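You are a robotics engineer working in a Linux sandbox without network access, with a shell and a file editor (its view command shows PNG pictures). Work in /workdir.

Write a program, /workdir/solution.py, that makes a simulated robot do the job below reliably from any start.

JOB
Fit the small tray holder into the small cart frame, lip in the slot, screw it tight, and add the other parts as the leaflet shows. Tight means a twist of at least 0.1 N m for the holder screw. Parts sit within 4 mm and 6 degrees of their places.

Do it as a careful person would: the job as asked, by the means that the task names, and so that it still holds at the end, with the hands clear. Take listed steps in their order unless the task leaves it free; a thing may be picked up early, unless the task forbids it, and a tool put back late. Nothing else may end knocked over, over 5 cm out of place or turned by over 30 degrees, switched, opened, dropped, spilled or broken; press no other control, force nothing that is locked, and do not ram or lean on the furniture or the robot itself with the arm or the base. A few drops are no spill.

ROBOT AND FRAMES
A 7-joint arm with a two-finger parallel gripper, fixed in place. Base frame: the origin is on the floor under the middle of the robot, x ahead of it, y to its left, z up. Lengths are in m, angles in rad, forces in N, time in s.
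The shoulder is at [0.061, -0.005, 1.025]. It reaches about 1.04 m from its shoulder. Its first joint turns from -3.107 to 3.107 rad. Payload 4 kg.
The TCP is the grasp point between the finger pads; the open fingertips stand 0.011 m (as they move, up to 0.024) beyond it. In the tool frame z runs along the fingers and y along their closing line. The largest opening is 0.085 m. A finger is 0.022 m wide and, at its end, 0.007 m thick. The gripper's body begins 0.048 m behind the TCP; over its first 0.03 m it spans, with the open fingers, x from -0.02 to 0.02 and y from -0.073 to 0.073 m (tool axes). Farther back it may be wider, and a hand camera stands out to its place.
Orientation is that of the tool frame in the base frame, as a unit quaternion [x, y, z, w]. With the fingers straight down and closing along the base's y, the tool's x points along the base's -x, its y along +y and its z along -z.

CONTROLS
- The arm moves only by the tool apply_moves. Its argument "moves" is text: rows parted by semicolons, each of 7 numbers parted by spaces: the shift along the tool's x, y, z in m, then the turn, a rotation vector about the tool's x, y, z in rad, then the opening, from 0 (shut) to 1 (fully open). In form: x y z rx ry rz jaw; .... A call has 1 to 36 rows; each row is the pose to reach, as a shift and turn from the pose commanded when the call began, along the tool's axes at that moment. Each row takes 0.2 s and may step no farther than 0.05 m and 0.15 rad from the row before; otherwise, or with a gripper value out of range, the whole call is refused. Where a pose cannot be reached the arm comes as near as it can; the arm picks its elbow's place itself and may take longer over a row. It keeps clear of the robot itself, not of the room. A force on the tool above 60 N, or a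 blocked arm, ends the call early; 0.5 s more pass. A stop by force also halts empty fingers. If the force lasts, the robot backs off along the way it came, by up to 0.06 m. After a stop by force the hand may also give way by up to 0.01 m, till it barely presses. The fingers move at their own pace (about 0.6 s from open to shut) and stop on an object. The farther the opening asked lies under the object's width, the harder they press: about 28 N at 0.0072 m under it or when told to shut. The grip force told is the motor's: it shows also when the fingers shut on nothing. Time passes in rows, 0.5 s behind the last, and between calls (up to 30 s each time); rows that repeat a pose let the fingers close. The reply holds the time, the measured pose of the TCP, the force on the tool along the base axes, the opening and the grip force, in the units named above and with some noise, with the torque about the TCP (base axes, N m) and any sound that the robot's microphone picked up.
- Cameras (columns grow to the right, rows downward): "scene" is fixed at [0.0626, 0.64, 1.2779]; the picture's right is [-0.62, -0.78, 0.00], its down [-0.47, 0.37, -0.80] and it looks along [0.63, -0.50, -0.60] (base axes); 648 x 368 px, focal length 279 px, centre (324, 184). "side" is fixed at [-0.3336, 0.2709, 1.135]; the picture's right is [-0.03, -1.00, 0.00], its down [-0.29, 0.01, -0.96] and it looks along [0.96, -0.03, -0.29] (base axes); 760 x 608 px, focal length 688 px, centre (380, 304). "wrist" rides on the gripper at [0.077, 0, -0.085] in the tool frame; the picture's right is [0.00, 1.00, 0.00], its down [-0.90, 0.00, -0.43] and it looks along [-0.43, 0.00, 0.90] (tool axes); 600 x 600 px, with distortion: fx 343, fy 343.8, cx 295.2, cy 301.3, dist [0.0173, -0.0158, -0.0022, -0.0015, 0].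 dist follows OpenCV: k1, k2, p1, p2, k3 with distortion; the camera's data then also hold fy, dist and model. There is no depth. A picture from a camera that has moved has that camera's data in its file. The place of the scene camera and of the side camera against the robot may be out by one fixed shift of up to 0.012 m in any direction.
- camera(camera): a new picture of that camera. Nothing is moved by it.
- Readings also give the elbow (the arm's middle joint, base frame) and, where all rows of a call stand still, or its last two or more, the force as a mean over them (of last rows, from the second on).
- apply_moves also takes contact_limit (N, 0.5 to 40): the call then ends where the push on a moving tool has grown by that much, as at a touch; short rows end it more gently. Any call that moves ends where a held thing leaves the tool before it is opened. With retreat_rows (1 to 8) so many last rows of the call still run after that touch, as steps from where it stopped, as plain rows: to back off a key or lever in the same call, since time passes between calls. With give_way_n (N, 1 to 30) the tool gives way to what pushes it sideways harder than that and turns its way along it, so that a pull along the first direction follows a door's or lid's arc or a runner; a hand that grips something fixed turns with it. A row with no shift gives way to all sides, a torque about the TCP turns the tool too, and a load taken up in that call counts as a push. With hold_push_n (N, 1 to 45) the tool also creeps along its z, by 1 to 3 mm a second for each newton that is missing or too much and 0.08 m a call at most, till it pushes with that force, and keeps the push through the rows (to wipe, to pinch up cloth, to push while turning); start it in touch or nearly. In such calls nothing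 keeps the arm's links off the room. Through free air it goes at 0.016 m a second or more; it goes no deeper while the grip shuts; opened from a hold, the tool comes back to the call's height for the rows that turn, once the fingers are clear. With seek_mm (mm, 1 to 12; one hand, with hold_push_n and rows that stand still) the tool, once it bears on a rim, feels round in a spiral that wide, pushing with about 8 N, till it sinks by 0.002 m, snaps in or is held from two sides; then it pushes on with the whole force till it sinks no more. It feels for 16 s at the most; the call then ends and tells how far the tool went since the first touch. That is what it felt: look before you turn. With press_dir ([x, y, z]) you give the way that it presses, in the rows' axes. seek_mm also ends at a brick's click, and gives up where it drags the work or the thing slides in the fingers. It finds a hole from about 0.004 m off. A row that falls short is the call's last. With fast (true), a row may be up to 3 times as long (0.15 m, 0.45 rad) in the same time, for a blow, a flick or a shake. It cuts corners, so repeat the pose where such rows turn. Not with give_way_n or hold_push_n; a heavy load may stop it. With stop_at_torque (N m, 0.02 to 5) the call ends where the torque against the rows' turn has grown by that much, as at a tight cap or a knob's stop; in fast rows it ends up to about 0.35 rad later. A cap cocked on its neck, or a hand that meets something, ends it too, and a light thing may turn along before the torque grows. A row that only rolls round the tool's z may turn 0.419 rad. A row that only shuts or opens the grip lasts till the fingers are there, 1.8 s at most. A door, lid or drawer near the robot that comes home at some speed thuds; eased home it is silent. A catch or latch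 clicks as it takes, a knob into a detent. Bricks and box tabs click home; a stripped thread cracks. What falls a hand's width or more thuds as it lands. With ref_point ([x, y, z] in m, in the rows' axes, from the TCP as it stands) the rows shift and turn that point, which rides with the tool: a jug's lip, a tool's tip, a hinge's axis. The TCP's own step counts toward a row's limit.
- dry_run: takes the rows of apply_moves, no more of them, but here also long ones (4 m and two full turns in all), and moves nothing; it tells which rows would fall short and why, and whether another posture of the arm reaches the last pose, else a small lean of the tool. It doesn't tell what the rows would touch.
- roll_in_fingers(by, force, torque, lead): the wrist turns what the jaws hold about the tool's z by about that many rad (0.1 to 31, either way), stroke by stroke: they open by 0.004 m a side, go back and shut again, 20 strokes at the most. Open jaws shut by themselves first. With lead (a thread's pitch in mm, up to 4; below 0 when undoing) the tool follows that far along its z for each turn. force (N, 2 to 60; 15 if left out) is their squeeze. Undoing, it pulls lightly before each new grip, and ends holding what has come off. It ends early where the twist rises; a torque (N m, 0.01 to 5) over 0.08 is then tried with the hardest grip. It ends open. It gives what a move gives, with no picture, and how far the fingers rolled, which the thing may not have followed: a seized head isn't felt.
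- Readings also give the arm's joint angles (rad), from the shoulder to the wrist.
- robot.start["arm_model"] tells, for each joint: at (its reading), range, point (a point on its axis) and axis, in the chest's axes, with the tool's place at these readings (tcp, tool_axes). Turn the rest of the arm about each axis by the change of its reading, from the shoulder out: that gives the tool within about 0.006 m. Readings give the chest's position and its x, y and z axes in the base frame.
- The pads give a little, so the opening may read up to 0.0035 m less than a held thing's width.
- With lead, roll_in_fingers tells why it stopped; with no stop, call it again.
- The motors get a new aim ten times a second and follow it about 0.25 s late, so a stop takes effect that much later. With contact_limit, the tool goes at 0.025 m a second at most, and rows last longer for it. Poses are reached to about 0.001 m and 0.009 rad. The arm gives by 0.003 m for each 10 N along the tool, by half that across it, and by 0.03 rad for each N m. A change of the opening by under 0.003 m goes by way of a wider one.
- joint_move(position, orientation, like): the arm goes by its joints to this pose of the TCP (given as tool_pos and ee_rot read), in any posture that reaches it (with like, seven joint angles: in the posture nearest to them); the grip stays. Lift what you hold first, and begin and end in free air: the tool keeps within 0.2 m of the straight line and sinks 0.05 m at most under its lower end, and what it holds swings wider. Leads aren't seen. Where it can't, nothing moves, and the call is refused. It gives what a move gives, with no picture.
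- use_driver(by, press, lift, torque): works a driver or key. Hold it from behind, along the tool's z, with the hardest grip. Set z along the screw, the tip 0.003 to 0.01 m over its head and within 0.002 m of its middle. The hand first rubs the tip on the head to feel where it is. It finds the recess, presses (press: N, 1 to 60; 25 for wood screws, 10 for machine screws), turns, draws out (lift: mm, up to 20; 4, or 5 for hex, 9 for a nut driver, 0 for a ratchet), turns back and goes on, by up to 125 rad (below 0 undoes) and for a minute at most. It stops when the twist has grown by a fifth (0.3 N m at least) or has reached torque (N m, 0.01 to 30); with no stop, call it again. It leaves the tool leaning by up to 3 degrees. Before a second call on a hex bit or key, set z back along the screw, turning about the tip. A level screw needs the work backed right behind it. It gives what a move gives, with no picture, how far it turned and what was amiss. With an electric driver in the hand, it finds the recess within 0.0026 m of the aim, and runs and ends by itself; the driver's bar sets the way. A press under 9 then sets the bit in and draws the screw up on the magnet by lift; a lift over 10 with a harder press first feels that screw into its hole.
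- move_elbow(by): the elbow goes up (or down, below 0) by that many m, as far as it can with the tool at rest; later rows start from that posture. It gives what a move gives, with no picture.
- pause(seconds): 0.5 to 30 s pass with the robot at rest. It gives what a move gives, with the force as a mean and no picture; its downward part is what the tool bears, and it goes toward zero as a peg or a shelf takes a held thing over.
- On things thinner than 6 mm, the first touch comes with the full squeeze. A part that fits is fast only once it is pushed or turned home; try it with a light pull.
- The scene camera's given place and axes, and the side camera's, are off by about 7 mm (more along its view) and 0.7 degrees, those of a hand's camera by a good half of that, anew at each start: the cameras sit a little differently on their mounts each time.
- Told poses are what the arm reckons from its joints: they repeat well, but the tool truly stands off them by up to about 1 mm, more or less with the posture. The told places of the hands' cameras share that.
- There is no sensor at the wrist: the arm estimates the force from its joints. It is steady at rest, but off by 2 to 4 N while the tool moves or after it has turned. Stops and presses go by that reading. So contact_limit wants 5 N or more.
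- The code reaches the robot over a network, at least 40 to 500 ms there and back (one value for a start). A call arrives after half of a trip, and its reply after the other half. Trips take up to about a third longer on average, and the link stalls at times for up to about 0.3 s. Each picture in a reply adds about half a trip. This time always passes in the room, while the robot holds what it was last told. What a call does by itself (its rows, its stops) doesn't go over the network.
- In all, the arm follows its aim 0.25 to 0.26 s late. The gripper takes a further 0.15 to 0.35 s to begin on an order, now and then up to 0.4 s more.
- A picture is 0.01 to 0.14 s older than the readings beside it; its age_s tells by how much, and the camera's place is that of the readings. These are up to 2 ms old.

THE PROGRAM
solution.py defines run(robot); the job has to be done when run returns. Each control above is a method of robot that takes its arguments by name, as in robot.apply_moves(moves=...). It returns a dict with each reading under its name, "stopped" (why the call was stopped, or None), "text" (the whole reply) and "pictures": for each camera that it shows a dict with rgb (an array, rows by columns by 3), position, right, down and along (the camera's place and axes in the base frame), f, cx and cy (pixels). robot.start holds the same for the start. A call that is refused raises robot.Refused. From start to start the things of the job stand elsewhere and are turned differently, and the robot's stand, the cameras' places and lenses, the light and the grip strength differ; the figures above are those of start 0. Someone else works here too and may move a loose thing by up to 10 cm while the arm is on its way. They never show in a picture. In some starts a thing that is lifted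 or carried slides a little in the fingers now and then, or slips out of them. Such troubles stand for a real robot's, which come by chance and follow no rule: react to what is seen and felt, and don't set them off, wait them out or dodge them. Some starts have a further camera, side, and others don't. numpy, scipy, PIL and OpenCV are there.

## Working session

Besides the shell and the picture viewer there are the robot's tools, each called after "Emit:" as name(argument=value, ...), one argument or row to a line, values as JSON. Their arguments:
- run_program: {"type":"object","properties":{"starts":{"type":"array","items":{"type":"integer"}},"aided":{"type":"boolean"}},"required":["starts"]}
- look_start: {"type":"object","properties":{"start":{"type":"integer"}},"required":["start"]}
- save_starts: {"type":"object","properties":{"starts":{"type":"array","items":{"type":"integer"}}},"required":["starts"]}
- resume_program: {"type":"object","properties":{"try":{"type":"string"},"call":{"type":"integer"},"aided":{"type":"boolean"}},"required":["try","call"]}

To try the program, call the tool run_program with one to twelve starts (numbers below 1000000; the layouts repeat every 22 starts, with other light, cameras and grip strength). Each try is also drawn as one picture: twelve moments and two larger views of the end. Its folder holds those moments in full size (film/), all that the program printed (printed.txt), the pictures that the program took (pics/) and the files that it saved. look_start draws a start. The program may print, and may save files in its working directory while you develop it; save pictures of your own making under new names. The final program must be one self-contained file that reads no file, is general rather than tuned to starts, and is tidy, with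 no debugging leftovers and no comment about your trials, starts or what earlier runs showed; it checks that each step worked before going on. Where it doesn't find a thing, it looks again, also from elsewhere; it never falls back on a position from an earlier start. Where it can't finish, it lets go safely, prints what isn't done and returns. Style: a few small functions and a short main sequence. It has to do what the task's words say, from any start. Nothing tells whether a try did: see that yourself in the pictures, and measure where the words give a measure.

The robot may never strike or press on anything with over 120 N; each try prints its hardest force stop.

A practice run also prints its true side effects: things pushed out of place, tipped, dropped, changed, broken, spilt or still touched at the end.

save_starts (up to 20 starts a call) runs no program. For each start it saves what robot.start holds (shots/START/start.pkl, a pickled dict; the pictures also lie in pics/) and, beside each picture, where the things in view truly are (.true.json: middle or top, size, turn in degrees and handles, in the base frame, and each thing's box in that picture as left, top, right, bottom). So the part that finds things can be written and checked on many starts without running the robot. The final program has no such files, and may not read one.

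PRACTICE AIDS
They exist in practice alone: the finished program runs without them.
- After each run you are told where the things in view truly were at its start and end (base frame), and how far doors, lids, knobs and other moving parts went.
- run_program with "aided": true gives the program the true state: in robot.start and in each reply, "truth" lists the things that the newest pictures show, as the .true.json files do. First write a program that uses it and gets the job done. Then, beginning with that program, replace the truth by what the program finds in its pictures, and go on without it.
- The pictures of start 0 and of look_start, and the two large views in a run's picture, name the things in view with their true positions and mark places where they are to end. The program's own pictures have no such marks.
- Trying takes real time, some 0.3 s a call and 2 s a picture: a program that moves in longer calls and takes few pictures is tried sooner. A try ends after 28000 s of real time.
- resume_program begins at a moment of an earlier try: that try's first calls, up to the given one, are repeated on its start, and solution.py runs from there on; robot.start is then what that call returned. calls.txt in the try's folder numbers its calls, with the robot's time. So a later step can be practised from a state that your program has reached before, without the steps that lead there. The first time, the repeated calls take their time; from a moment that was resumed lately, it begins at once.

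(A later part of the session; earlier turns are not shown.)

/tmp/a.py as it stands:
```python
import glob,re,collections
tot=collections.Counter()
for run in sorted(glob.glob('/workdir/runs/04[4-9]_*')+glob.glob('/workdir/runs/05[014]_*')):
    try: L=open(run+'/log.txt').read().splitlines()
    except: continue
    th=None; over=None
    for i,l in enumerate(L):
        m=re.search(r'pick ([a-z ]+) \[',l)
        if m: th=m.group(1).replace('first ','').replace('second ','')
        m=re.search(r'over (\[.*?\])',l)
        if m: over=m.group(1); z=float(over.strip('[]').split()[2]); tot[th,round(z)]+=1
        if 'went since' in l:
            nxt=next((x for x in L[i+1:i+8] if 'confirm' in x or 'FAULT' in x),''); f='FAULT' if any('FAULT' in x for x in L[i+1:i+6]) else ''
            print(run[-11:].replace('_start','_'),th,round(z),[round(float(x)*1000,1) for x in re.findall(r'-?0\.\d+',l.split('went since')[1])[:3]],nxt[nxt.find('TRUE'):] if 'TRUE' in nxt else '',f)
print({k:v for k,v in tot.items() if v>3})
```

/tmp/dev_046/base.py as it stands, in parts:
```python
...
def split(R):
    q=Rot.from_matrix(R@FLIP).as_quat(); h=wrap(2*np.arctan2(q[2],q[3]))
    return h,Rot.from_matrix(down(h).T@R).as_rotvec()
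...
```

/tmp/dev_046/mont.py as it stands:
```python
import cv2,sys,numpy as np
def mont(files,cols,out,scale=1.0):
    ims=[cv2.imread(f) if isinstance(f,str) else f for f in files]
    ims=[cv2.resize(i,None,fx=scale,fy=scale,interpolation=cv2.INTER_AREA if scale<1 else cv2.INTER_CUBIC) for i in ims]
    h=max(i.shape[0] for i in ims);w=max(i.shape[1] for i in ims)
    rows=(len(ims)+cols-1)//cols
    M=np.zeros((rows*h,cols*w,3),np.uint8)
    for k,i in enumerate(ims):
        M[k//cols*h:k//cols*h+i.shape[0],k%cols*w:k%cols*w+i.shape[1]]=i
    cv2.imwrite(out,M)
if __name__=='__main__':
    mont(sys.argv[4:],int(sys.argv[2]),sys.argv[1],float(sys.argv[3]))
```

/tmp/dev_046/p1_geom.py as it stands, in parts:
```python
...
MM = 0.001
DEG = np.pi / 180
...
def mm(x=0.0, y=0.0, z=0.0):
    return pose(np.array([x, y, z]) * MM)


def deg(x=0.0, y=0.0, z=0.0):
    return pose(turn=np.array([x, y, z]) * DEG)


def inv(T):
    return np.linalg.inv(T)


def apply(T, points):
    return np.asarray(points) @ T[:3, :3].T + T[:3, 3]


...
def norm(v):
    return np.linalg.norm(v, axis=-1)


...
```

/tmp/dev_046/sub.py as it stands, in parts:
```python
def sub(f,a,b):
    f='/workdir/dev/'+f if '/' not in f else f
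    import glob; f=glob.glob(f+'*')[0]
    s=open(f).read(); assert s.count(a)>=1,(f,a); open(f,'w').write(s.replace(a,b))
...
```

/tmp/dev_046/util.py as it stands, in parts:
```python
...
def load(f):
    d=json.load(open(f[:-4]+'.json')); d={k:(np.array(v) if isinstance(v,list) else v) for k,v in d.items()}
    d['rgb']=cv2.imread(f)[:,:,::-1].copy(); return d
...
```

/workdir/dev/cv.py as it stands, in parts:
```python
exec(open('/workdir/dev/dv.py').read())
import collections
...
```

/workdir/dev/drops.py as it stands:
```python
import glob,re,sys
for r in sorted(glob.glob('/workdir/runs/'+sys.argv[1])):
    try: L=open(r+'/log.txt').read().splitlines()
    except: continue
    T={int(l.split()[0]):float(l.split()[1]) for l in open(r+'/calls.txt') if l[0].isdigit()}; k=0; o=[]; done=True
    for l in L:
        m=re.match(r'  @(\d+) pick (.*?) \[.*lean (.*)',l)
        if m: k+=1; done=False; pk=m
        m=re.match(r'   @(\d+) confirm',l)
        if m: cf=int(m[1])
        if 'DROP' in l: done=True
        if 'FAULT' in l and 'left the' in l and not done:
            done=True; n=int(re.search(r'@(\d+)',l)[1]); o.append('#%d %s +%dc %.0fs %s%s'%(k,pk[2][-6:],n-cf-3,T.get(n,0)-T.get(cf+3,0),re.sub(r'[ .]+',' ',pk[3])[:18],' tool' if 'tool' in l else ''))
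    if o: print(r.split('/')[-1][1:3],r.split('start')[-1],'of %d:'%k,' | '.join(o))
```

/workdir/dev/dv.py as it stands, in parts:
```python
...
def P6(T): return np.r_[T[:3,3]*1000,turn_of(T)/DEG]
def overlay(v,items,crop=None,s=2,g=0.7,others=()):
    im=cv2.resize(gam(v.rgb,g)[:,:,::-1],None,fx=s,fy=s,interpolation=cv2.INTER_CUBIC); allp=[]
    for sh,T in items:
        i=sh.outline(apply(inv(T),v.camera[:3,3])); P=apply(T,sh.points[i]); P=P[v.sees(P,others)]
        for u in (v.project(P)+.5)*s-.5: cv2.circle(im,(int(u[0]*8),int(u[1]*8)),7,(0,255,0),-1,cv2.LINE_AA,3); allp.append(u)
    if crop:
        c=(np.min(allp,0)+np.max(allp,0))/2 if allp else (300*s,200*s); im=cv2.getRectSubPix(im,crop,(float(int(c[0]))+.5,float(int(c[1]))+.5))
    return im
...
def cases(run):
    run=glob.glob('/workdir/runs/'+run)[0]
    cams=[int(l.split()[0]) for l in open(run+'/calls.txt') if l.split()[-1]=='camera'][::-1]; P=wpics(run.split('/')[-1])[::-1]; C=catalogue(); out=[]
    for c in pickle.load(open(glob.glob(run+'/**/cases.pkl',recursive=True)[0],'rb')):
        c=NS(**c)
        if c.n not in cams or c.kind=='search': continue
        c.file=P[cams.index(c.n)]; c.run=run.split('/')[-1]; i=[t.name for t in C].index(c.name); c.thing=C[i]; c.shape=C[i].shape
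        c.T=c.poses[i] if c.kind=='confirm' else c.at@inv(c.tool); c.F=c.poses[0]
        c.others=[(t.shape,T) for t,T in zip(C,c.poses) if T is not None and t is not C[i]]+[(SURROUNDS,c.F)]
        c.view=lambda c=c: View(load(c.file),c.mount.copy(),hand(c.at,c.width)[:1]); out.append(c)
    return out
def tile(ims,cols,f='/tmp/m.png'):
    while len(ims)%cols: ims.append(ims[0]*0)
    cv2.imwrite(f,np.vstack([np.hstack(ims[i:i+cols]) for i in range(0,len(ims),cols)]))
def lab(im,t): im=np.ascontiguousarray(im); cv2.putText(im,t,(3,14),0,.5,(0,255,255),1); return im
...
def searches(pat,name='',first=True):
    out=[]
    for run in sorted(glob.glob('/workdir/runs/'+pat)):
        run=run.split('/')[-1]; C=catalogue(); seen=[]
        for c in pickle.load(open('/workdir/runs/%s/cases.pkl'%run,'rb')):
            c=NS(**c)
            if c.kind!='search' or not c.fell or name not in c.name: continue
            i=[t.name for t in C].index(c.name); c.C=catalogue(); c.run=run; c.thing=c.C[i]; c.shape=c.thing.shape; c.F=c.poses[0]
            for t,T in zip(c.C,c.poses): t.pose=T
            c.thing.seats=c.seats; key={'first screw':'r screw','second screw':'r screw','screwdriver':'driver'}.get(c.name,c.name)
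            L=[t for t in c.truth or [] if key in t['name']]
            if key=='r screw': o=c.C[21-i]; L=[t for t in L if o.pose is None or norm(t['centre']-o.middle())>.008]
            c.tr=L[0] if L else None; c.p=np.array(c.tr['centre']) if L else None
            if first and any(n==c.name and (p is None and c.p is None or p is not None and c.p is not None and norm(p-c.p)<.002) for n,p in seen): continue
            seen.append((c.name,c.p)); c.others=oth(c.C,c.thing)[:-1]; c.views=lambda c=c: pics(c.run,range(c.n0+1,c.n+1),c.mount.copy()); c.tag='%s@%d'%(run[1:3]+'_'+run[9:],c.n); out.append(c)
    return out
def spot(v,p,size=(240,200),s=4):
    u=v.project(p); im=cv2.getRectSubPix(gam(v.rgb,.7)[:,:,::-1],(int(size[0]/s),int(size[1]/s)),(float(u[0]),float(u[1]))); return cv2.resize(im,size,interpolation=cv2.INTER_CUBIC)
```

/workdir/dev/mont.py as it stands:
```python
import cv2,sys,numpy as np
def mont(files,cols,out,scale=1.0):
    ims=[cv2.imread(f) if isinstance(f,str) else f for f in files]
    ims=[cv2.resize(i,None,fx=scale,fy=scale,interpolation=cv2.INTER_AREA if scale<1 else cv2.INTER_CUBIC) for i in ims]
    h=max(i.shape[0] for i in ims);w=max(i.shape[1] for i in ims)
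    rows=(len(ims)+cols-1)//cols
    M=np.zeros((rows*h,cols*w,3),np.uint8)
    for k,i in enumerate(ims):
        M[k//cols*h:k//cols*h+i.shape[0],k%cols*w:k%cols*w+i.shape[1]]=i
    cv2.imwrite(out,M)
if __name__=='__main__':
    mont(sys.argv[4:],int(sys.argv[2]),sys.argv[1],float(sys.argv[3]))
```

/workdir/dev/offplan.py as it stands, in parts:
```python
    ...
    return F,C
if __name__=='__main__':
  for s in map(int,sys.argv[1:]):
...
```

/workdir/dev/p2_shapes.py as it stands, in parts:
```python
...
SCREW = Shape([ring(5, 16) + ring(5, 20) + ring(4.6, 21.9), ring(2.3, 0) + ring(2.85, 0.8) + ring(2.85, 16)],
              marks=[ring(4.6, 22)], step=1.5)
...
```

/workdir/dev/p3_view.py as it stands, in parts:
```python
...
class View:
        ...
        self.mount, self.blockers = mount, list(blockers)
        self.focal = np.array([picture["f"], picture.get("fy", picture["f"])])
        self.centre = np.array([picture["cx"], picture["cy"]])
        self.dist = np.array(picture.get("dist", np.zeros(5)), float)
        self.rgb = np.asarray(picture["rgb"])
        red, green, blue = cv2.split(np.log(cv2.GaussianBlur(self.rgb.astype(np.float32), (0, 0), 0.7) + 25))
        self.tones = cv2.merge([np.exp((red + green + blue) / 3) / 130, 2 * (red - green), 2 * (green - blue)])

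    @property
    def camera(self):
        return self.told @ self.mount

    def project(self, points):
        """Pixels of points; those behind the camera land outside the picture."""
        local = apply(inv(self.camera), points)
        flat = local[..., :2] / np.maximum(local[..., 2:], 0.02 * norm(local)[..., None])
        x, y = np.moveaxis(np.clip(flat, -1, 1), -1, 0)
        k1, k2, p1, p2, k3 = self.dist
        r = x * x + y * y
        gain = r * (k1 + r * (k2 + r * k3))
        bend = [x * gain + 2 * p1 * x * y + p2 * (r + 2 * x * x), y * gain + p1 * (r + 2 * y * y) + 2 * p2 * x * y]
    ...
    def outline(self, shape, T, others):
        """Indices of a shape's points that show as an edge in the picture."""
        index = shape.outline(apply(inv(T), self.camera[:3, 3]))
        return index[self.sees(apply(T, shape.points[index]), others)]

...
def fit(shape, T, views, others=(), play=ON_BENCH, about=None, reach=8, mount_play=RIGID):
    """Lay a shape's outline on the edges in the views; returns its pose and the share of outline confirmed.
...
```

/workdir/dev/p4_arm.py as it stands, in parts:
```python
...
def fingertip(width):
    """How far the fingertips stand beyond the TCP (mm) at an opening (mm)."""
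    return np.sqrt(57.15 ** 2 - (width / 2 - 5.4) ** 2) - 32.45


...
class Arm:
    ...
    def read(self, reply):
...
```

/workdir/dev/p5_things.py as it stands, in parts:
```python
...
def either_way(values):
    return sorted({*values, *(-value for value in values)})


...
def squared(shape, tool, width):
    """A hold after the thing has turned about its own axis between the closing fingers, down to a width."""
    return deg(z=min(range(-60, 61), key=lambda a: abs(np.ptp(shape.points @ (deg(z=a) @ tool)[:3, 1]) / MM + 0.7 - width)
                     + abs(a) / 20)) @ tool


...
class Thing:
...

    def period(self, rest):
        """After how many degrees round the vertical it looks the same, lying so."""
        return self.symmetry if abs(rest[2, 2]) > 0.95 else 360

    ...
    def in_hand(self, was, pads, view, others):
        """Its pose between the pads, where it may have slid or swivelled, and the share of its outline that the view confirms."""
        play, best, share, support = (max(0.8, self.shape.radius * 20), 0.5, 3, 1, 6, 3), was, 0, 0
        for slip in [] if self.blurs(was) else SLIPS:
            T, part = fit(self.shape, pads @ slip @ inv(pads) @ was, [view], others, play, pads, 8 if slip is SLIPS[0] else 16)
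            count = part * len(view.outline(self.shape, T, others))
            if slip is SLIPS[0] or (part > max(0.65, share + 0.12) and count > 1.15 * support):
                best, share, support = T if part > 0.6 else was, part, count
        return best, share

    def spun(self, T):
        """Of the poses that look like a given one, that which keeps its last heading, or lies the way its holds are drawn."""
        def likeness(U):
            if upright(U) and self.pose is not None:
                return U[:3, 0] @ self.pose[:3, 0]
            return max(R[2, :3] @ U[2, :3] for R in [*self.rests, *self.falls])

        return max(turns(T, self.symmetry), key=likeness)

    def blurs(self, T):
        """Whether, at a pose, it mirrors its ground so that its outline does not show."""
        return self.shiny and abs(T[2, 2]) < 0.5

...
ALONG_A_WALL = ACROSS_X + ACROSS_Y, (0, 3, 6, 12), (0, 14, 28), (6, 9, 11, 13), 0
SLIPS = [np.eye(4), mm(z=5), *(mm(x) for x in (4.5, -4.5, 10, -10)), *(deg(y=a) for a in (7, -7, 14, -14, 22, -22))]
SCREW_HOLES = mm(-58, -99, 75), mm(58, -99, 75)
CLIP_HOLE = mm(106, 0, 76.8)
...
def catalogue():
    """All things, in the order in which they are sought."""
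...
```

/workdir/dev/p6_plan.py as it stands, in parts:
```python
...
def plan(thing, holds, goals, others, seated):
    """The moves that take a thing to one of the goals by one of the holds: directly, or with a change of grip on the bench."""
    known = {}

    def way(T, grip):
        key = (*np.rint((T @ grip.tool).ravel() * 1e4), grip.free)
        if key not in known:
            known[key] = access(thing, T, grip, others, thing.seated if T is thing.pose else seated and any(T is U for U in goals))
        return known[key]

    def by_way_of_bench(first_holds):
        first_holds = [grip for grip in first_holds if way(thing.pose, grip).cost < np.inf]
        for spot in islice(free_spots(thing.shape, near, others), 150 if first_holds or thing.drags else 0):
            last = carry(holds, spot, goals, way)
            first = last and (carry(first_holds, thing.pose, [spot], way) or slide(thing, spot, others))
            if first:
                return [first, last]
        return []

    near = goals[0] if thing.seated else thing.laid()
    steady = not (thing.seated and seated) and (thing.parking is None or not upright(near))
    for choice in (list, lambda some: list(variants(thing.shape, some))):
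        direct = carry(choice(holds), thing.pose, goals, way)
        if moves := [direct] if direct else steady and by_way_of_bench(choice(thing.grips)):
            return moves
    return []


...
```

```bash
cd /workdir; sed -i 's/th=None; over=None/th=None; over=None; z=-1/' /tmp/a.py; python /tmp/a.py | sort -k2,3 | cut -c1-400
```

```text
{('screw', 4): 43, ('strainer', 7): 35, ('tray holder', 47): 58, ('screw', 75): 110, ('grease cup', 0): 22, ('screwdriver', 5): 110, ('screwdriver', 0): 117, ('grease cup', 20): 46, ('foil insert', 22): 37, ('drip tray', 66): 37, ('strainer', 61): 37, ('hose clip', 5): 35, ('hose clip', 75): 4, ('hose clip', 9): 5, ('hose clip', 77): 36, ('screw', 3): 9}
/044_1 hose clip -1 [-2.1, -1.2, -8.5] TRUE d[ 0.4 -0.4 -0.6] t0 
/044_3 hose clip -1 [-1.1, 3.3, -8.9] TRUE d[ 1.  -0.1 -0.6] t0 
/044_3 hose clip -1 [7.2, 2.9, 0.0]  
/046_9 hose clip 5 [-3.7, 1.4, -7.9] TRUE d[-0.8 -0.2 -0.6] t0 
046_12 hose clip 5 [-1.1, 0.0, -8.3] TRUE d[ 0.3  0.4 -0.6] t0 
049_45 hose clip 5 [-0.2, -0.2, -8.1] TRUE d[ 0.8 -0.1 -0. ] t0 
049_47 hose clip 5 [-0.7, 1.7, -9.0] TRUE d[-0.6  0.4 -0. ] t0 FAULT
049_48 hose clip 5 [-0.6, -4.1, -0.5]  
049_48 hose clip 5 [-1.0, 0.9, -0.8]  FAULT
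049_48 hose clip 5 [-3.8, 0.8, -8.2] TRUE d[ 0.6  0.9 -0. ] t0 
049_48 hose clip 5 [0.3, -4.0, -0.1]  
049_48 hose clip 5 [0.4, -4.1, 0.0]  FAULT
049_48 hose clip 5 [0.9, -4.0, 0.0]  
049_48 hose clip 5 [3.1, -0.8, 0.0]  
049_56 hose clip 5 [-3.1, -0.2, -8.5] TRUE d[ 0.9 -0.3 -0. ] t0 
050_53 hose clip 5 [-3.5, 0.3, -7.8] TRUE d[ 0.5  1.  -0.1] t0 
050_59 hose clip 5 [-3.1, -1.0, -7.8] TRUE d[-0.8  1.  -0. ] t0 
050_59 hose clip 77 [-1.4, -0.7, -8.6] TRUE d[-0.5  0.8 -0. ] t0 
050_62 hose clip 5 [-1.6, 0.1, -1.8] TRUE d[1.8 4.2 5.9] t50 FAULT
050_62 hose clip 5 [-2.1, -9.8, -0.5] TRUE d[1.8 4.2 5.9] t50 
050_62 hose clip 5 [-2.7, -1.8, -3.0]  
050_62 hose clip 5 [-2.9, -9.4, -0.5]  
050_67 hose clip 5 [-4.3, 0.1, -8.9] TRUE d[-0.  -0.1 -0. ] t0 
051_69 hose clip 5 [-1.9, 0.2, -8.0] TRUE d[ 0.7  0.3 -0. ] t0 
051_69 hose clip 5 [-2.6, -0.5, -8.4] TRUE d[ 1.7  0.  -0. ] t0 FAULT
051_70 hose clip 5 [-3.6, 1.4, -8.2] TRUE d[ 0.2  0.4 -0.1] t0 
051_75 hose clip 5 [-2.9, 1.4, -7.8] TRUE d[-2.   1.9 -0. ] t0 FAULT
051_81 hose clip 5 [0.0, -0.3, -7.9] TRUE d[-0.  -0.5 -0. ] t0 
054_71 hose clip 5 [-3.0, -0.9, -8.0] TRUE d[-1.2  0.1 -0. ] t0 
054_77 hose clip 77 [1.0, -0.5, -8.5] TRUE d[-1.1 -0.2 -0. ] t0 
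054_78 hose clip 5 [-3.3, -1.5, -8.2] TRUE d[-1.   0.6 -0. ] t0 
054_91 hose clip 5 [-1.8, 0.2, -7.4]  FAULT
054_91 hose clip 5 [-2.6, 2.0, -8.5] TRUE d[ 0.  -0.8 -0. ] t0 
054_97 hose clip 5 [-3.3, 0.4, -7.9] TRUE d[-0.7  1.8 -0. ] t0 
/044_3 screw -1 [0.4, -2.0, -10.1] TRUE d[0.3 0.4 0. ] t0 
/044_8 screw -1 [-1.6, -1.6, -11.1] TRUE d[-0.5  2.   0. ] t0 
050_57 screw 4 [-1.9, -1.7, -0.4] TRUE d[-0.2  0.2  0. ] t0 
050_62 screw 4 [-0.3, -3.0, -10.8] TRUE d[-0.2 -0.4  0. ] t0 
051_84 screw 4 [1.3, 1.4, -11.8] TRUE d[ 2.3 -3.9 -0. ] t17 FAULT
054_71 screw 4 [1.7, 1.4, -9.7] TRUE d[-12.3   9.9   3. ] t81 FAULT
054_77 screw 4 [-0.8, -0.2, -9.5] TRUE d[ 0.7 -1.   0. ] t0 
054_91 screw 4 [1.3, -0.1, -9.8] TRUE d[ 1.4 -1.8  0. ] t16 FAULT
54_111 screw 4 [2.1, -0.7, -10.0] TRUE d[-1.2 -1.2  0. ] t13 
/048_2 screw 75 [-2.9, -1.0, -7.8] TRUE d[ 0.5 -0.2  0. ] t0 
049_45 screw 75 [-2.0, 0.1, -8.8] TRUE d[ 1.2 -1.   0. ] t0 
049_47 screw 75 [-0.1, -0.1, -0.5] TRUE d[0.1 0.6 0. ] t0 
049_48 screw 75 [-1.9, -1.3, -10.3] TRUE d[-0.3  0.6  0. ] t0 
049_50 screw 75 [-2.1, 1.4, -11.8] TRUE d[-0.8  0.1  0. ] t0 
050_53 screw 75 [-1.8, 2.4, -9.8] TRUE d[0.1 0.4 0. ] t0 
050_53 screw 75 [-2.9, -0.4, -10.6] TRUE d[0.2 0.3 0. ] t0 
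050_58 screw 75 [-3.0, 1.6, -9.7] TRUE d[0.2 1.1 0. ] t0 
050_62 screw 75 [-2.5, 1.4, -10.0] TRUE d[-1.1 -0.5  0. ] t0 
050_63 screw 75 [-2.4, 1.1, -9.8] TRUE d[0.1 0.2 0. ] t0 
050_64 screw 75 [-1.4, -2.3, -9.6] TRUE d[-0.3 -0.8  0. ] t0 
050_64 screw 75 [-2.3, -0.8, -9.7] TRUE d[-0.8 -0.7  0. ] t0 
050_65 screw 75 [-2.7, -0.9, -10.0] TRUE d[-0.3 -0.3  0. ] t0 
050_66 screw 75 [-0.3, -0.1, -1.0] TRUE d[-1.1  0.   0. ] t0 
050_68 screw 75 [-1.2, 2.0, -7.6] TRUE d[-1.2  0.1  0. ] t0 
050_68 screw 75 [-2.1, -0.9, -9.4] TRUE d[-0.7 -0.6  0. ] t0 
051_70 screw 75 [-0.3, 1.2, -11.3] TRUE d[0.8 0.7 0. ] t0 
051_84 screw 75 [-2.5, 0.9, -11.9] TRUE d[-1.  -1.3  0. ] t0 
051_90 screw 75 [-1.3, 3.2, -7.3] TRUE d[ 0.4  1.  -0. ] t0 
051_90 screw 75 [-1.9, 3.9, -7.2] TRUE d[ 0.4  1.  -0. ] t0 
054_71 screw 75 [-0.7, -3.4, -7.4] TRUE d[-0.4  0.   0. ] t0 
054_72 screw 75 [-1.3, 0.7, -12.7] TRUE d[-1.2 -1.7  0. ] t0 
054_72 screw 75 [-2.5, 0.5, -9.8] TRUE d[-0.2 -2.1  0. ] t0 
054_78 screw 75 [-3.5, 0.1, -12.8] TRUE d[-1.2  0.8  0. ] t0 
054_97 screw 75 [-3.9, -0.1, -11.1] TRUE d[-0.6  0.6  0. ] t0 
54_105 screw 75 [-2.5, 0.0, -10.4] TRUE d[-0.   0.1  0. ] t0 
54_111 screw 75 [-2.5, -2.3, -7.0] TRUE d[16.7 -3.5  4. ] t74 FAULT
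047_17 strainer 61 [-2.0, -3.7, -4.7] TRUE d[-0.  -3.2 10.7] t3 FAULT
```

```bash
cd /workdir; cat > /tmp/a.py <<'E'
exec(open('/workdir/dev/dv.py').read())
import collections
np.set_printoptions(precision=1)
C={t.name:t for t in catalogue()}; A=collections.defaultdict(list)
for run in sorted(glob.glob('/workdir/runs/05[014]_*')+glob.glob('/workdir/runs/04[5-9]_*')):
    try: cs=[NS(**c) for c in pickle.load(open(run+'/cases.pkl','rb'))]
    except: continue
    prev=None
    for c in cs:
        if c.kind=='hold':
            if prev!='hold': tool=c.tool; seq=[]; A[c.name.split()[-1]].append((run[-11:].replace('_start','_').strip('/')+'@%d'%c.n,seq))
            key={'first screw':'r screw','second screw':'r screw','screwdriver':'driver'}.get(c.name,c.name)
            T=c.at@inv(tool); m=apply(T,C[c.name].shape.middle); L=[t for t in c.truth or [] if key in t['name']]
            if L:
                t=min(L,key=lambda t:norm(t['centre']-m)); d=(t['centre']-m)@c.at[:3,:3]*1000
                if norm(d)<30: seq.append(np.r_[d,t['tilt']-np.arccos(T[2,2])/DEG])
        prev=c.kind
for k,v in A.items():
    if k=='screwdriver': continue
    D=np.array([s[-1] for _,s in v if s]); med=np.median(D,0); print(k,len(D),'median',med,'mad',1.5*np.median(abs(D-med),0))
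    print('    ','; '.join('%s %s'%(n,(s[-1]-med).round().astype(int)) for n,s in v if s and norm((s[-1]-med)[:3])>2.6)[:1500])
E
python /tmp/a.py
```

```text
screw 164 median [-0.   0.1  0.  -0.2] mad [0.9 0.5 0.4 0.8]
     047_16@49 [-20   8  16  70]; 047_17@132 [-1 -1 25 -1]; 047_17@157 [-1  0 20 -1]; 047_19@161 [-1 -4 14 25]; 047_2@206 [-6  0 18 -2]; 048_13@50 [  9 -10  22  77]; 048_13@184 [ 0  0 20 -1]; 048_7@49 [-7  0 23 -1]; 048_7@198 [ 6 -6 21 73]; 051_69@182 [ -6   0  -7 100]; 051_84@98 [ -3   1   0 -11]; 051_90@161 [ 2  0 -3  2]; 54_111@131 [ 6 -1 -4 47]
strainer 78 median [ 0.  -0.1  0.  -0.1] mad [1.1 0.4 0.5 0.6]
     047_18@52 [ 0  2 25 -1]; 047_19@81 [ 4  0 -4 -1]; 047_20@50 [-4  0 20  0]; 048_19@49 [ 2  0 25 -1]; 048_19@72 [ 2 -1 -3 -2]; 048_2@49 [-5  0 25  0]; 048_20@50 [-5  0 24  0]; 048_7@90 [-9  1 24 -1]; 051_88@419 [-1 -1 25  0]; 051_90@70 [ -3   0  -3 -19]; 051_90@487 [  0   0   3 -15]; 054_73@65 [-8  1 24  0]; 054_77@457 [ 3 -3  5  2]
holder 58 median [ 0.5 -0.1  0.3 -0.4] mad [0.6 0.5 1.  0.4]
     048_13@115 [ 0  1 24  0]; 048_16@124 [ 0  1  7 -1]; 048_18@199 [-1  1 24  0]; 048_2@156 [  0 -12   8   0]; 048_7@172 [ 0 -1 20  0]; 050_59@96 [-1  1  2 -1]; 050_61@95 [ 0  0  4 -1]
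cup 67 median [ 0.2 -0.  -1.5  nan] mad [0.6 0.4 0.9 nan]
     047_17@65 [                  -1                    0                   24 -9223372036854775808]; 047_2@103 [                  -4                   -3                   26 -9223372036854775808]; 048_13@304 [                  -2                    0                   23 -9223372036854775808]; 048_16@268 [                   0                    1                   25 -9223372036854775808]; 048_20@391 [                   0                   -2                   24 -9223372036854775808]; 048_7@415 [                   0                    0                   20 -9223372036854775808]
insert 37 median [ 0.1 -0.   0.1  0.1] mad [1.  0.6 0.6 0.5]
     048_19@478 [-11   0  26   0]; 048_20@418 [-1  0 27 -2]; 050_68@391 [16  1  5  1]; 054_73@424 [-3  0 10  0]
tray 39 median [-0.3 -0.1  0.1 -0.3] mad [0.7 0.6 0.4 0.3]
     047_17@389 [ 0  1 24  0]; 048_19@532 [-7 -1 24  0]; 050_59@331 [2 0 2 0]; 051_84@406 [0 2 2 0]; 051_88@378 [-7  0 24  0]; 051_88@403 [ 0  0  3 -1]; 054_76@294 [ 0 -1 10 -2]
clip 82 median [ 0.3 -0.  -0.3  0. ] mad [1.  0.6 0.6 0.5]
     046_15@51 [ 2 -3 23 88]; 047_17@516 [ 1  0 20 -2]; 048_3@158 [-1 -2 -8 64]; 048_7@131 [14 -1 22 -1]; 049_47@100 [ 2  0 -3  0]; 049_48@49 [ 5  0 -1  2]; 049_48@122 [ 1  0 -3 -1]; 050_53@50 [0 0 3 0]; 050_62@426 [-9  0 -3 12]; 051_69@99 [ 2  0 -3  0]; 051_70@49 [ 9  0 -1 -3]; 051_75@51 [ 0  1 26  0]; 051_84@442 [ 3 -1  1  1]; 054_79@349 [0 1 3 0]; 054_91@100 [4 1 0 7]/tmp/a.py:16: RuntimeWarning: invalid value encountered in arccos
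  if norm(d)<30: seq.append(np.r_[d,t['tilt']-np.arccos(T[2,2])/DEG])
/tmp/a.py:21: RuntimeWarning: invalid value encountered in cast
  print('    ','; '.join('%s %s'%(n,(s[-1]-med).round().astype(int)) for n,s in v if s and norm((s[-1]-med)[:3])>2.6)[:1500])
```

```bash
cd /workdir; nproc; cat > dev/hv2.py <<'E'
# chain evaluation of in_hand for small things; usage: hv2.py 'PAT' [patchfile]
exec(open('/workdir/dev/dv.py').read())
import collections,multiprocessing as mp
cv2.setNumThreads(1)
if sys.argv[2:]: exec(open(sys.argv[2]).read())
def one(r):
    out=[]; prev=None
    try: cs=cases(r)
    except: return out
    for c in cs:
        if c.kind=='hold' and c.thing.parking is not None and c.width>4:
            if prev!='hold': tool=c.tool; w0=31 if c.name=='hose clip' and abs(tool[0,1]*tool[1,1])>.1 else 0; out.append(None)
            key={'first screw':'r screw','second screw':'r screw'}.get(c.name,c.name)
            if w0 and 15<c.width<29: tool=squared(c.shape,tool,c.width)
            T,s=c.thing.in_hand(c.at@inv(tool),c.at@mm(z=fingertip(c.width)-5),c.view(),c.others); tool=inv(T)@c.at
            L=[t for t in c.truth or [] if key in t['name'] and norm(t['centre']-apply(T,c.shape.middle))<.018]
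            if L and not c.thing.blurs(T): out[-1]=(key,r[1:3]+'_'+r[9:]+'@%d'%c.n,np.r_[(L[0]['centre']-apply(T,c.shape.middle))*1000@c.at[:3,:3],L[0]['tilt']-np.arccos(min(1,T[2,2]))/DEG,s])
        prev=c.kind
    return [o for o in out if o]
if __name__=='__main__':
    R=sum(mp.Pool(2).map(one,[r.split('/')[-1] for r in sorted(glob.glob('/workdir/runs/'+sys.argv[1]))]),[])
    for k in sorted({r[0] for r in R}):
        D=np.array([r[2] for r in R if r[0]==k]); m=np.median(D,0); print(k,len(D),'med',m,'mad',1.5*np.median(abs(D-m),0))
        print('    ','; '.join('%s %s %.2f'%(r[1],r[2][:4].round().astype(int).tolist(),r[2][4]) for r in R if r[0]==k and (norm(r[2][:2])>2.3 or abs(r[2][3])>4.5 or r[2][4]<.6)).replace(', ',','))
E
time python dev/hv2.py '05[014]_*' | cut -c1-900
cat > /tmp/p1.py <<'E'
def in_hand(self, was, pads, view, others):
    play, best, share, support = (0.12, 0.15, 0.2, 0.3, 0.7, 3), was, 0, 0
    for slip in [] if self.blurs(was) else SLIPS:
        T, part = fit(self.shape, pads @ slip @ inv(pads) @ was, [view], others, play, pads, 8 if slip is SLIPS[0] else 12)
        count = part * len(view.outline(self.shape, T, others))
        if slip is SLIPS[0] or (part > max(0.65, share + 0.12) and count > 1.15 * support):
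            best, share, support = T if part > 0.6 else was, part, count
    return best, share
Thing.in_hand=in_hand
SLIPS+=[deg(x=14),deg(x=-14)]
E
python dev/hv2.py '05[014]_*' /tmp/p1.py | cut -c1-900
```

```text
2
hose clip 45 med [ 0.57 -0.34 -1.1   0.57  0.89] mad [1.05 0.72 1.44 1.73 0.05]
     50_62@455 [5,0,-8,20] 0.88; 51_70@53 [2,-1,-3,-7] 0.96; 51_75@73 [3,-2,-2,1] 0.90; 54_78@413 [3,-1,-2,2] 0.95; 54_91@102 [2,0,-3,8] 0.82; 54_97@54 [2,-1,-1,2] 0.90
r screw 88 med [ 1.09 -0.22 -1.72  0.15  0.97] mad [1.06 0.7  1.16 0.78 0.02]
     50_58@92 [4,0,-3,-1] 1.00; 50_58@127 [3,1,-2,1] 0.95; 50_59@118 [2,0,-1,1] 1.00; 50_67@148 [5,1,-5,-1] 0.97; 51_69@53 [-2,0,1,6] 0.89; 51_85@89 [3,-1,-3,0] 0.99; 51_85@128 [2,0,-3,0] 1.00; 51_90@170 [2,-1,-4,2] 0.94; 54_111@75 [-3,-1,3,7] 0.98; 54_111@143 [17,-1,-1,52] 0.68; 54_74@52 [2,0,-3,0] 0.96; 54_74@177 [2,-1,-3,0] 0.96; 54_78@163 [2,-1,-2,0] 0.97; 54_91@53 [-3,0,2,4] 0.98; 54_97@116 [2,0,-2,0] 0.99; 54_97@161 [3,-1,-2,1] 0.96
strainer 41 med [ 0.64 -0.15 -0.71  0.51  0.99] mad [0.79 0.64 0.46 0.42 0.02]
     51_90@491 [1,0,-1,-6] 0.83
hose clip 45 med [ 0.32 -0.32 -0.59  0.5   0.88] mad [1.04 0.8  0.53 0.94 0.05]
     50_62@455 [3,0,-5,18] 0.94; 51_70@53 [14,0,-1,-2] 0.79; 51_75@73 [1,-2,0,1] 0.89; 54_91@102 [4,0,-5,6] 0.71
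r screw 88 med [-0.   -0.17 -0.04  0.05  0.96] mad [0.79 0.56 0.56 0.65 0.04]
     54_111@143 [9,-1,-9,47] 0.68; 54_79@91 [-2,-1,-1,-5] 0.81
strainer 41 med [ 0.28 -0.27 -0.03  0.38  0.97] mad [0.99 0.56 0.46 0.69 0.04]
     51_90@74 [1,-1,-4,-18] 0.70; 51_90@491 [0,0,3,-13] 0.80; 54_77@96 [0,0,1,7] 0.94; 54_77@461 [3,-3,5,2] 0.18
real	0m56.846s
user	1m41.552s
sys	0m1.339s
```

```bash
cd /workdir; cat dev/sub.py; cat > /tmp/e.py <<'E'
exec(open('/workdir/dev/sub.py').read())
s=open('/workdir/dev/p5_things.py').read()
a=s.index("        play, best, share, support = (max(0.8"); b=s.index("    def spun(")
s=s[:a]+'''        if self.blurs(was):
            return was, 1.0
        loose = max(0.8, self.shape.radius * 20), 0.5, 3, 1, 6, 3
        best, share = fit(self.shape, was, [view], others, HELD_FIRMLY if self.small else loose, pads)
        best, support = best if share > 0.6 else was, share * len(view.outline(self.shape, best, others))
        for slip in SLIPS:
            T, part = fit(self.shape, pads @ slip @ inv(pads) @ was, [view], others, loose, pads, 16)
            count, sideways = part * len(view.outline(self.shape, T, others)), (inv(pads) @ T @ inv(was) @ pads)[1, 3]
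            if part > max(0.65, share + 0.1) and count > 1.1 * support and abs(sideways) < 4 * MM:
                best, share, support = T, part, count
        return best, share

'''+s[b:]
s=s.replace('''SLIPS = [np.eye(4), mm(z=5), *(mm(x) for x in (4.5, -4.5, 10, -10)), *(deg(y=a) for a in (7, -7, 14, -14, 22, -22))]
''','''HELD_FIRMLY = 0.12, 0.15, 0.2, 0.3, 0.7, 3
SLIPS = [mm(z=5), deg(x=12), deg(x=-12), *map(mm, either_way((0, 4.5, 10))), *(deg(y=a) for a in either_way((7, 14, 22)))]
''')
s=s.replace('''    def period(self, rest):''','''    @property
    def small(self):
        return self.parking is not None

    def period(self, rest):''')
open('/workdir/dev/p5_things.py','w').write(s)
import glob
for f in glob.glob('/workdir/dev/p[367]_*.py'):
    s=open(f).read(); s=s.replace('thing.parking is not None','thing.small').replace('thing.parking is None','not thing.small'); open(f,'w').write(s)
E
python /tmp/e.py; grep -n "blurs" dev/p*.py | cut -c1-170; python dev/hv2.py '05[014]_*' | cut -c1-900; python dev/hv2.py '04[789]_*' | cut -c1-900
```

```text
def sub(f,a,b):
    f='/workdir/dev/'+f if '/' not in f else f
    import glob; f=glob.glob(f+'*')[0]
    s=open(f).read(); assert s.count(a)>=1,(f,a); open(f,'w').write(s.replace(a,b))
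def cut(f,a,z,b):
    import glob; f=glob.glob('/workdir/dev/'+f+'*')[0]
    s=open(f).read(); i=s.index(a); j=s.index(z,i) if z else len(s); open(f,'w').write(s[:i]+b+s[j:])
dev/p3_view.py:169:    plan = plan_view(views, masks, grid + (0.5 if thing.blurs(rest) else thing.level) * thing.top(rest) * UP, ground, thing.tint)
dev/p3_view.py:194:            if thing.blurs(rest):
dev/p5_things.py:104:        if self.blurs(was):
dev/p5_things.py:125:    def blurs(self, T):
dev/p7_job.py:119:        if thing.blurs(thing.pose) or len(view.outline(thing.shape, thing.pose, others)) < 20:
hose clip 45 med [ 0.4  -0.33 -0.58  0.43  0.89] mad [1.01 0.81 0.56 0.92 0.05]
     50_53@52 [2,0,-3,-4] 0.91; 50_62@455 [2,0,-1,9] 0.92; 51_70@53 [3,0,-5,-9] 0.93; 51_75@73 [1,-2,0,1] 0.89; 54_91@102 [1,0,-3,5] 0.84
r screw 88 med [ 0.13 -0.17 -0.08  0.07  0.96] mad [0.89 0.55 0.6  0.67 0.04]
     51_69@53 [-1,0,1,6] 0.94; 51_84@102 [-2,-1,-1,-9] 0.85; 54_111@143 [7,0,-8,47] 0.81; 54_71@160 [4,-1,-5,0] 0.97; 54_72@147 [1,1,-1,-9] 0.99; 54_73@190 [3,0,-4,-2] 0.94; 54_79@91 [3,-1,-6,1] 0.95
strainer 41 med [ 0.34 -0.23 -0.09  0.49  0.97] mad [0.88 0.57 0.41 0.54 0.04]
     
hose clip 28 med [ 0.45  0.04 -0.66  0.61  0.91] mad [0.87 0.61 0.83 1.05 0.03]
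     48_3@160 [-1,-2,-8,64] 0.41; 49_47@102 [3,0,-3,2] 0.93; 49_48@96 [2,0,-3,1] 0.94
r screw 48 med [0.3  0.22 0.08 0.32 0.96] mad [0.73 0.49 0.31 0.67 0.04]
     47_16@49 [0,-2,-3,-5] 0.94; 48_2@287 [5,0,-7,3] 0.90; 49_45@79 [1,3,-1,-1] 0.84
strainer 29 med [ 0.51 -0.18 -0.29 -0.13  0.97] mad [0.73 0.54 0.52 0.89 0.02]
     
```

```bash
cd /workdir; cat > /tmp/a.py <<'E'
exec(open('/workdir/dev/dv.py').read())
ims=[]
for run,n0,n in (('054_start71',158,160),('054_start73',188,190),('054_start79',89,91),('054_start72',145,147),('054_start111',131,131),('054_start76',90,92),('050_start58',90,92),('050_start67',146,148)):
    cs={c.n:c for c in cases(run)}; c=cs[n]; T=c.at@inv(cs[n0].tool); v=c.view(); pads=c.at@mm(z=fingertip(c.width)-5)
    T,s=fit(SCREW,T,[v],c.others,HELD_FIRMLY,pads)
    ims.append(lab(overlay(v,[(SCREW,T)],(300,400),6,others=c.others),'%s %d %.2f'%(run[-3:],n,s)))
tile(ims,4)
E
python /tmp/a.py
```

```text
(no output)
```

View /tmp/m.png

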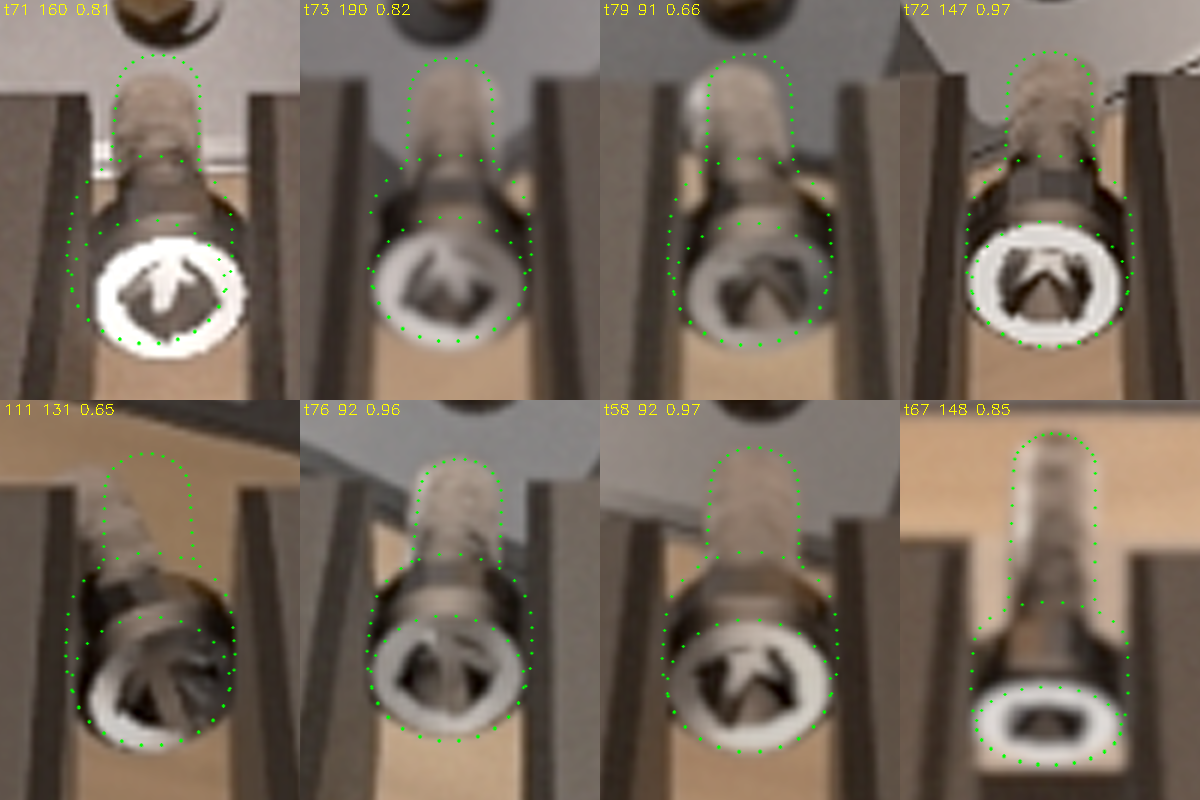

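```bash
cd /workdir; python - <<'E'
exec(open('/workdir/dev/sub.py').read())
sub('p5','HELD_FIRMLY = 0.12, 0.15, 0.2, 0.3, 0.7, 3','HELD_FIRMLY = 0.12, 0.5, 0.2, 5, 0.7, 3')
sub('p5','''        loose = max(0.8, self.shape.radius * 20), 0.5, 3, 1, 6, 3
''','''        loose = (0.3, 0.5, 0.5, 5, 3, 3) if self.small else (self.shape.radius * 20, 0.5, 3, 1, 6, 3)
''')
sub('p5','share + 0.1) and count > 1.1 * support','share + 0.12) and count > 1.15 * support')
E
python dev/hv2.py '05[014]_*' | cut -c1-900; python dev/hv2.py '04[789]_*' | cut -c1-900; cat > /tmp/a.py <<'E'
exec(open('/workdir/dev/dv.py').read())
c={c.n:c for c in cases('054_start111')}[131]
T,s=c.thing.in_hand(c.T,c.at@mm(z=fingertip(c.width)-5),c.view(),c.others); print(s,P6(inv(c.at)@T),P6(inv(c.at)@c.T),np.arccos(T[2,2])/DEG)
E
python /tmp/a.py
```

```text
hose clip 45 med [ 0.4  -0.45 -0.55  0.43  0.88] mad [0.87 0.83 0.61 0.95 0.05]
     50_62@455 [4,0,1,29] 0.86; 51_75@73 [1,-3,0,1] 0.92
r screw 88 med [ 0.01 -0.31 -0.03 -0.05  0.97] mad [0.85 0.75 0.54 0.67 0.03]
     50_67@76 [-1,1,0,5] 0.95; 51_90@170 [2,-1,-3,0] 0.92; 54_111@143 [6,-5,-9,48] 0.86
strainer 41 med [-0.02 -0.24 -0.04  0.25  0.97] mad [1.   0.66 0.44 0.75 0.04]
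     51_90@74 [-1,0,0,-24] 0.74
hose clip 28 med [ 0.35  0.08 -0.58  0.32  0.91] mad [0.85 0.72 0.88 1.34 0.05]
     48_3@160 [-1,-2,-8,64] 0.47; 49_47@102 [3,0,-3,2] 0.93; 49_48@96 [4,0,-5,-3] 0.88
r screw 48 med [0.37 0.25 0.1  0.07 0.96] mad [0.81 0.67 0.34 0.65 0.04]
     47_16@49 [3,-3,-4,-6] 0.87; 49_45@79 [1,2,0,4] 0.96; 49_47@55 [4,1,-2,-11] 0.94
strainer 29 med [ 0.52 -0.25 -0.36 -0.36  0.97] mad [0.74 0.71 0.84 0.84 0.02]
     47_19@83 [3,-1,-4,0] 0.92; 48_19@74 [2,-1,-2,-1] 0.92
0.875 [ -0.87  -4.11  38.5  -65.91 159.39  19.45] [ -0.34   0.    39.2  -68.88 166.3    0.  ] 14.692898159892353
```

```bash
cd /workdir; python dev/drops.py '05[014]_*' | cut -c1-200 | head -50; cat > /tmp/a.py <<'E'
exec(open('/workdir/dev/dv.py').read())
ims=[]
S=[c for c in searches('0[45]*_start*','t screw')+searches('0[45]*_start*','d screw') if c.p is not None and c.p[2]>.775] if 0 else []
import os
for r in sorted(glob.glob('/workdir/runs/04[5-9]_*')+glob.glob('/workdir/runs/05[014]_*')):
    try: S+=[c for c in searches(r.split('/')[-1],' screw') if c.p is not None and c.p[2]>.775 and c.tr['tilt']>30]
    except Exception as e: pass
for c in S:
    print(c.tag,(apply(inv(c.F),c.p)*1000).round(),c.tr['tilt'])
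    for v in c.views()[:3]: ims.append(lab(spot(v,c.p,(400,300),5),c.tag))
tile(ims[:9],3)
E
python /tmp/a.py
```

```text
50 53 of 20: #4 holder +5c 10s [-107 -0 0 ] w 26 | #12 driver +4c 13s [-78 2 -54 ] w 33 tool | #19 e clip +2c 4s [81 -0 -0 ] w 27 4 tool
50 61 of 18: #9 driver +7c 16s [-47 0 60 ] w 33 | #15 p tray +2c 5s [65 -0 -0 ] w 12 tool
50 65 of 22: #1 rainer +2c 4s [-52 0 10 ] w 14 tool | #21 e clip +2c 4s [47 0 -0 ] w 27 4 tool | #22 e clip +3c 8s [49 0 0 ] w 27 4 tool
50 66 of 15: #4 holder +2c 5s [-98 0 -0 ] w 26 tool | #10 driver +5c 10s [ 7 0 -0 ] w 33 | #13 driver +5c 11s [-68 1 0 ] w 33
51 69 of 24: #5  screw +3c 7s [-5 0 20 ] w 10 6 tool | #6  screw +3c 7s [28 0 -0 ] w 10 6 tool | #10  screw +3c 10s [55 0 52 ] w 10 6 tool | #17 driver +3c 9s [-54 -0 60 ] w 33 tool | #20 driver +5c 1
51 75 of 5: #1 e clip +2c 4s [57 0 -0 ] w 17 4 tool
51 83 of 3: #3 holder +3c 7s [-36 -0 0 ] w 26 tool
51 84 of 20: #12 driver +4c 13s [-88 -3 -56 ] w 33 tool
51 88 of 19: #15 p tray +2c 2s [-48 0 20 ] w 12 | #17 rainer +2c 2s [ 7 -0 -0 ] w 14
51 90 of 22: #1 rainer +3c 6s [-30 -0 10 ] w 14 tool | #19 rainer +3c 7s [ 6 -0 -0 ] w 14 tool
54 73 of 24: #2 rainer +2c 2s [-64 -0 20 ] w 14 | #17 insert +5c 9s [-5 0 30 ] w 77 | #18 insert +5c 9s [-5 0 30 ] w 77 | #19 insert +4c 8s [-5 0 30 ] w 77 | #20 insert +5c 9s [-5 0 30 ] w 77 | #21 in
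54 74 of 20: #5 holder +3c 9s [-22 -0 0 ] w 26 tool | #16 insert +5c 10s [13 -0 0 ] w 77 | #17 insert +4c 9s [13 -0 -0 ] w 77 | #18 insert +4c 9s [13 0 0 ] w 77 | #19 insert +4c 9s [12 -0 -0 ] w 77 | 
54 77 of 21: #2 rainer +2c 4s [-35 0 30 ] w 14 tool | #19 rainer +2c 4s [-106 0 -47 ] w 40 tool
54 91 of 17: #13 driver +23c 160s [-30 0 -1 ] w 33
48_19@127 [-71. -95.  91.] 81
48_19@260 [-71. -95.  91.] 81
48_7@211 [-56. -91.  90.] 73
54_111@158 [ -41. -103.   90.] 74
```

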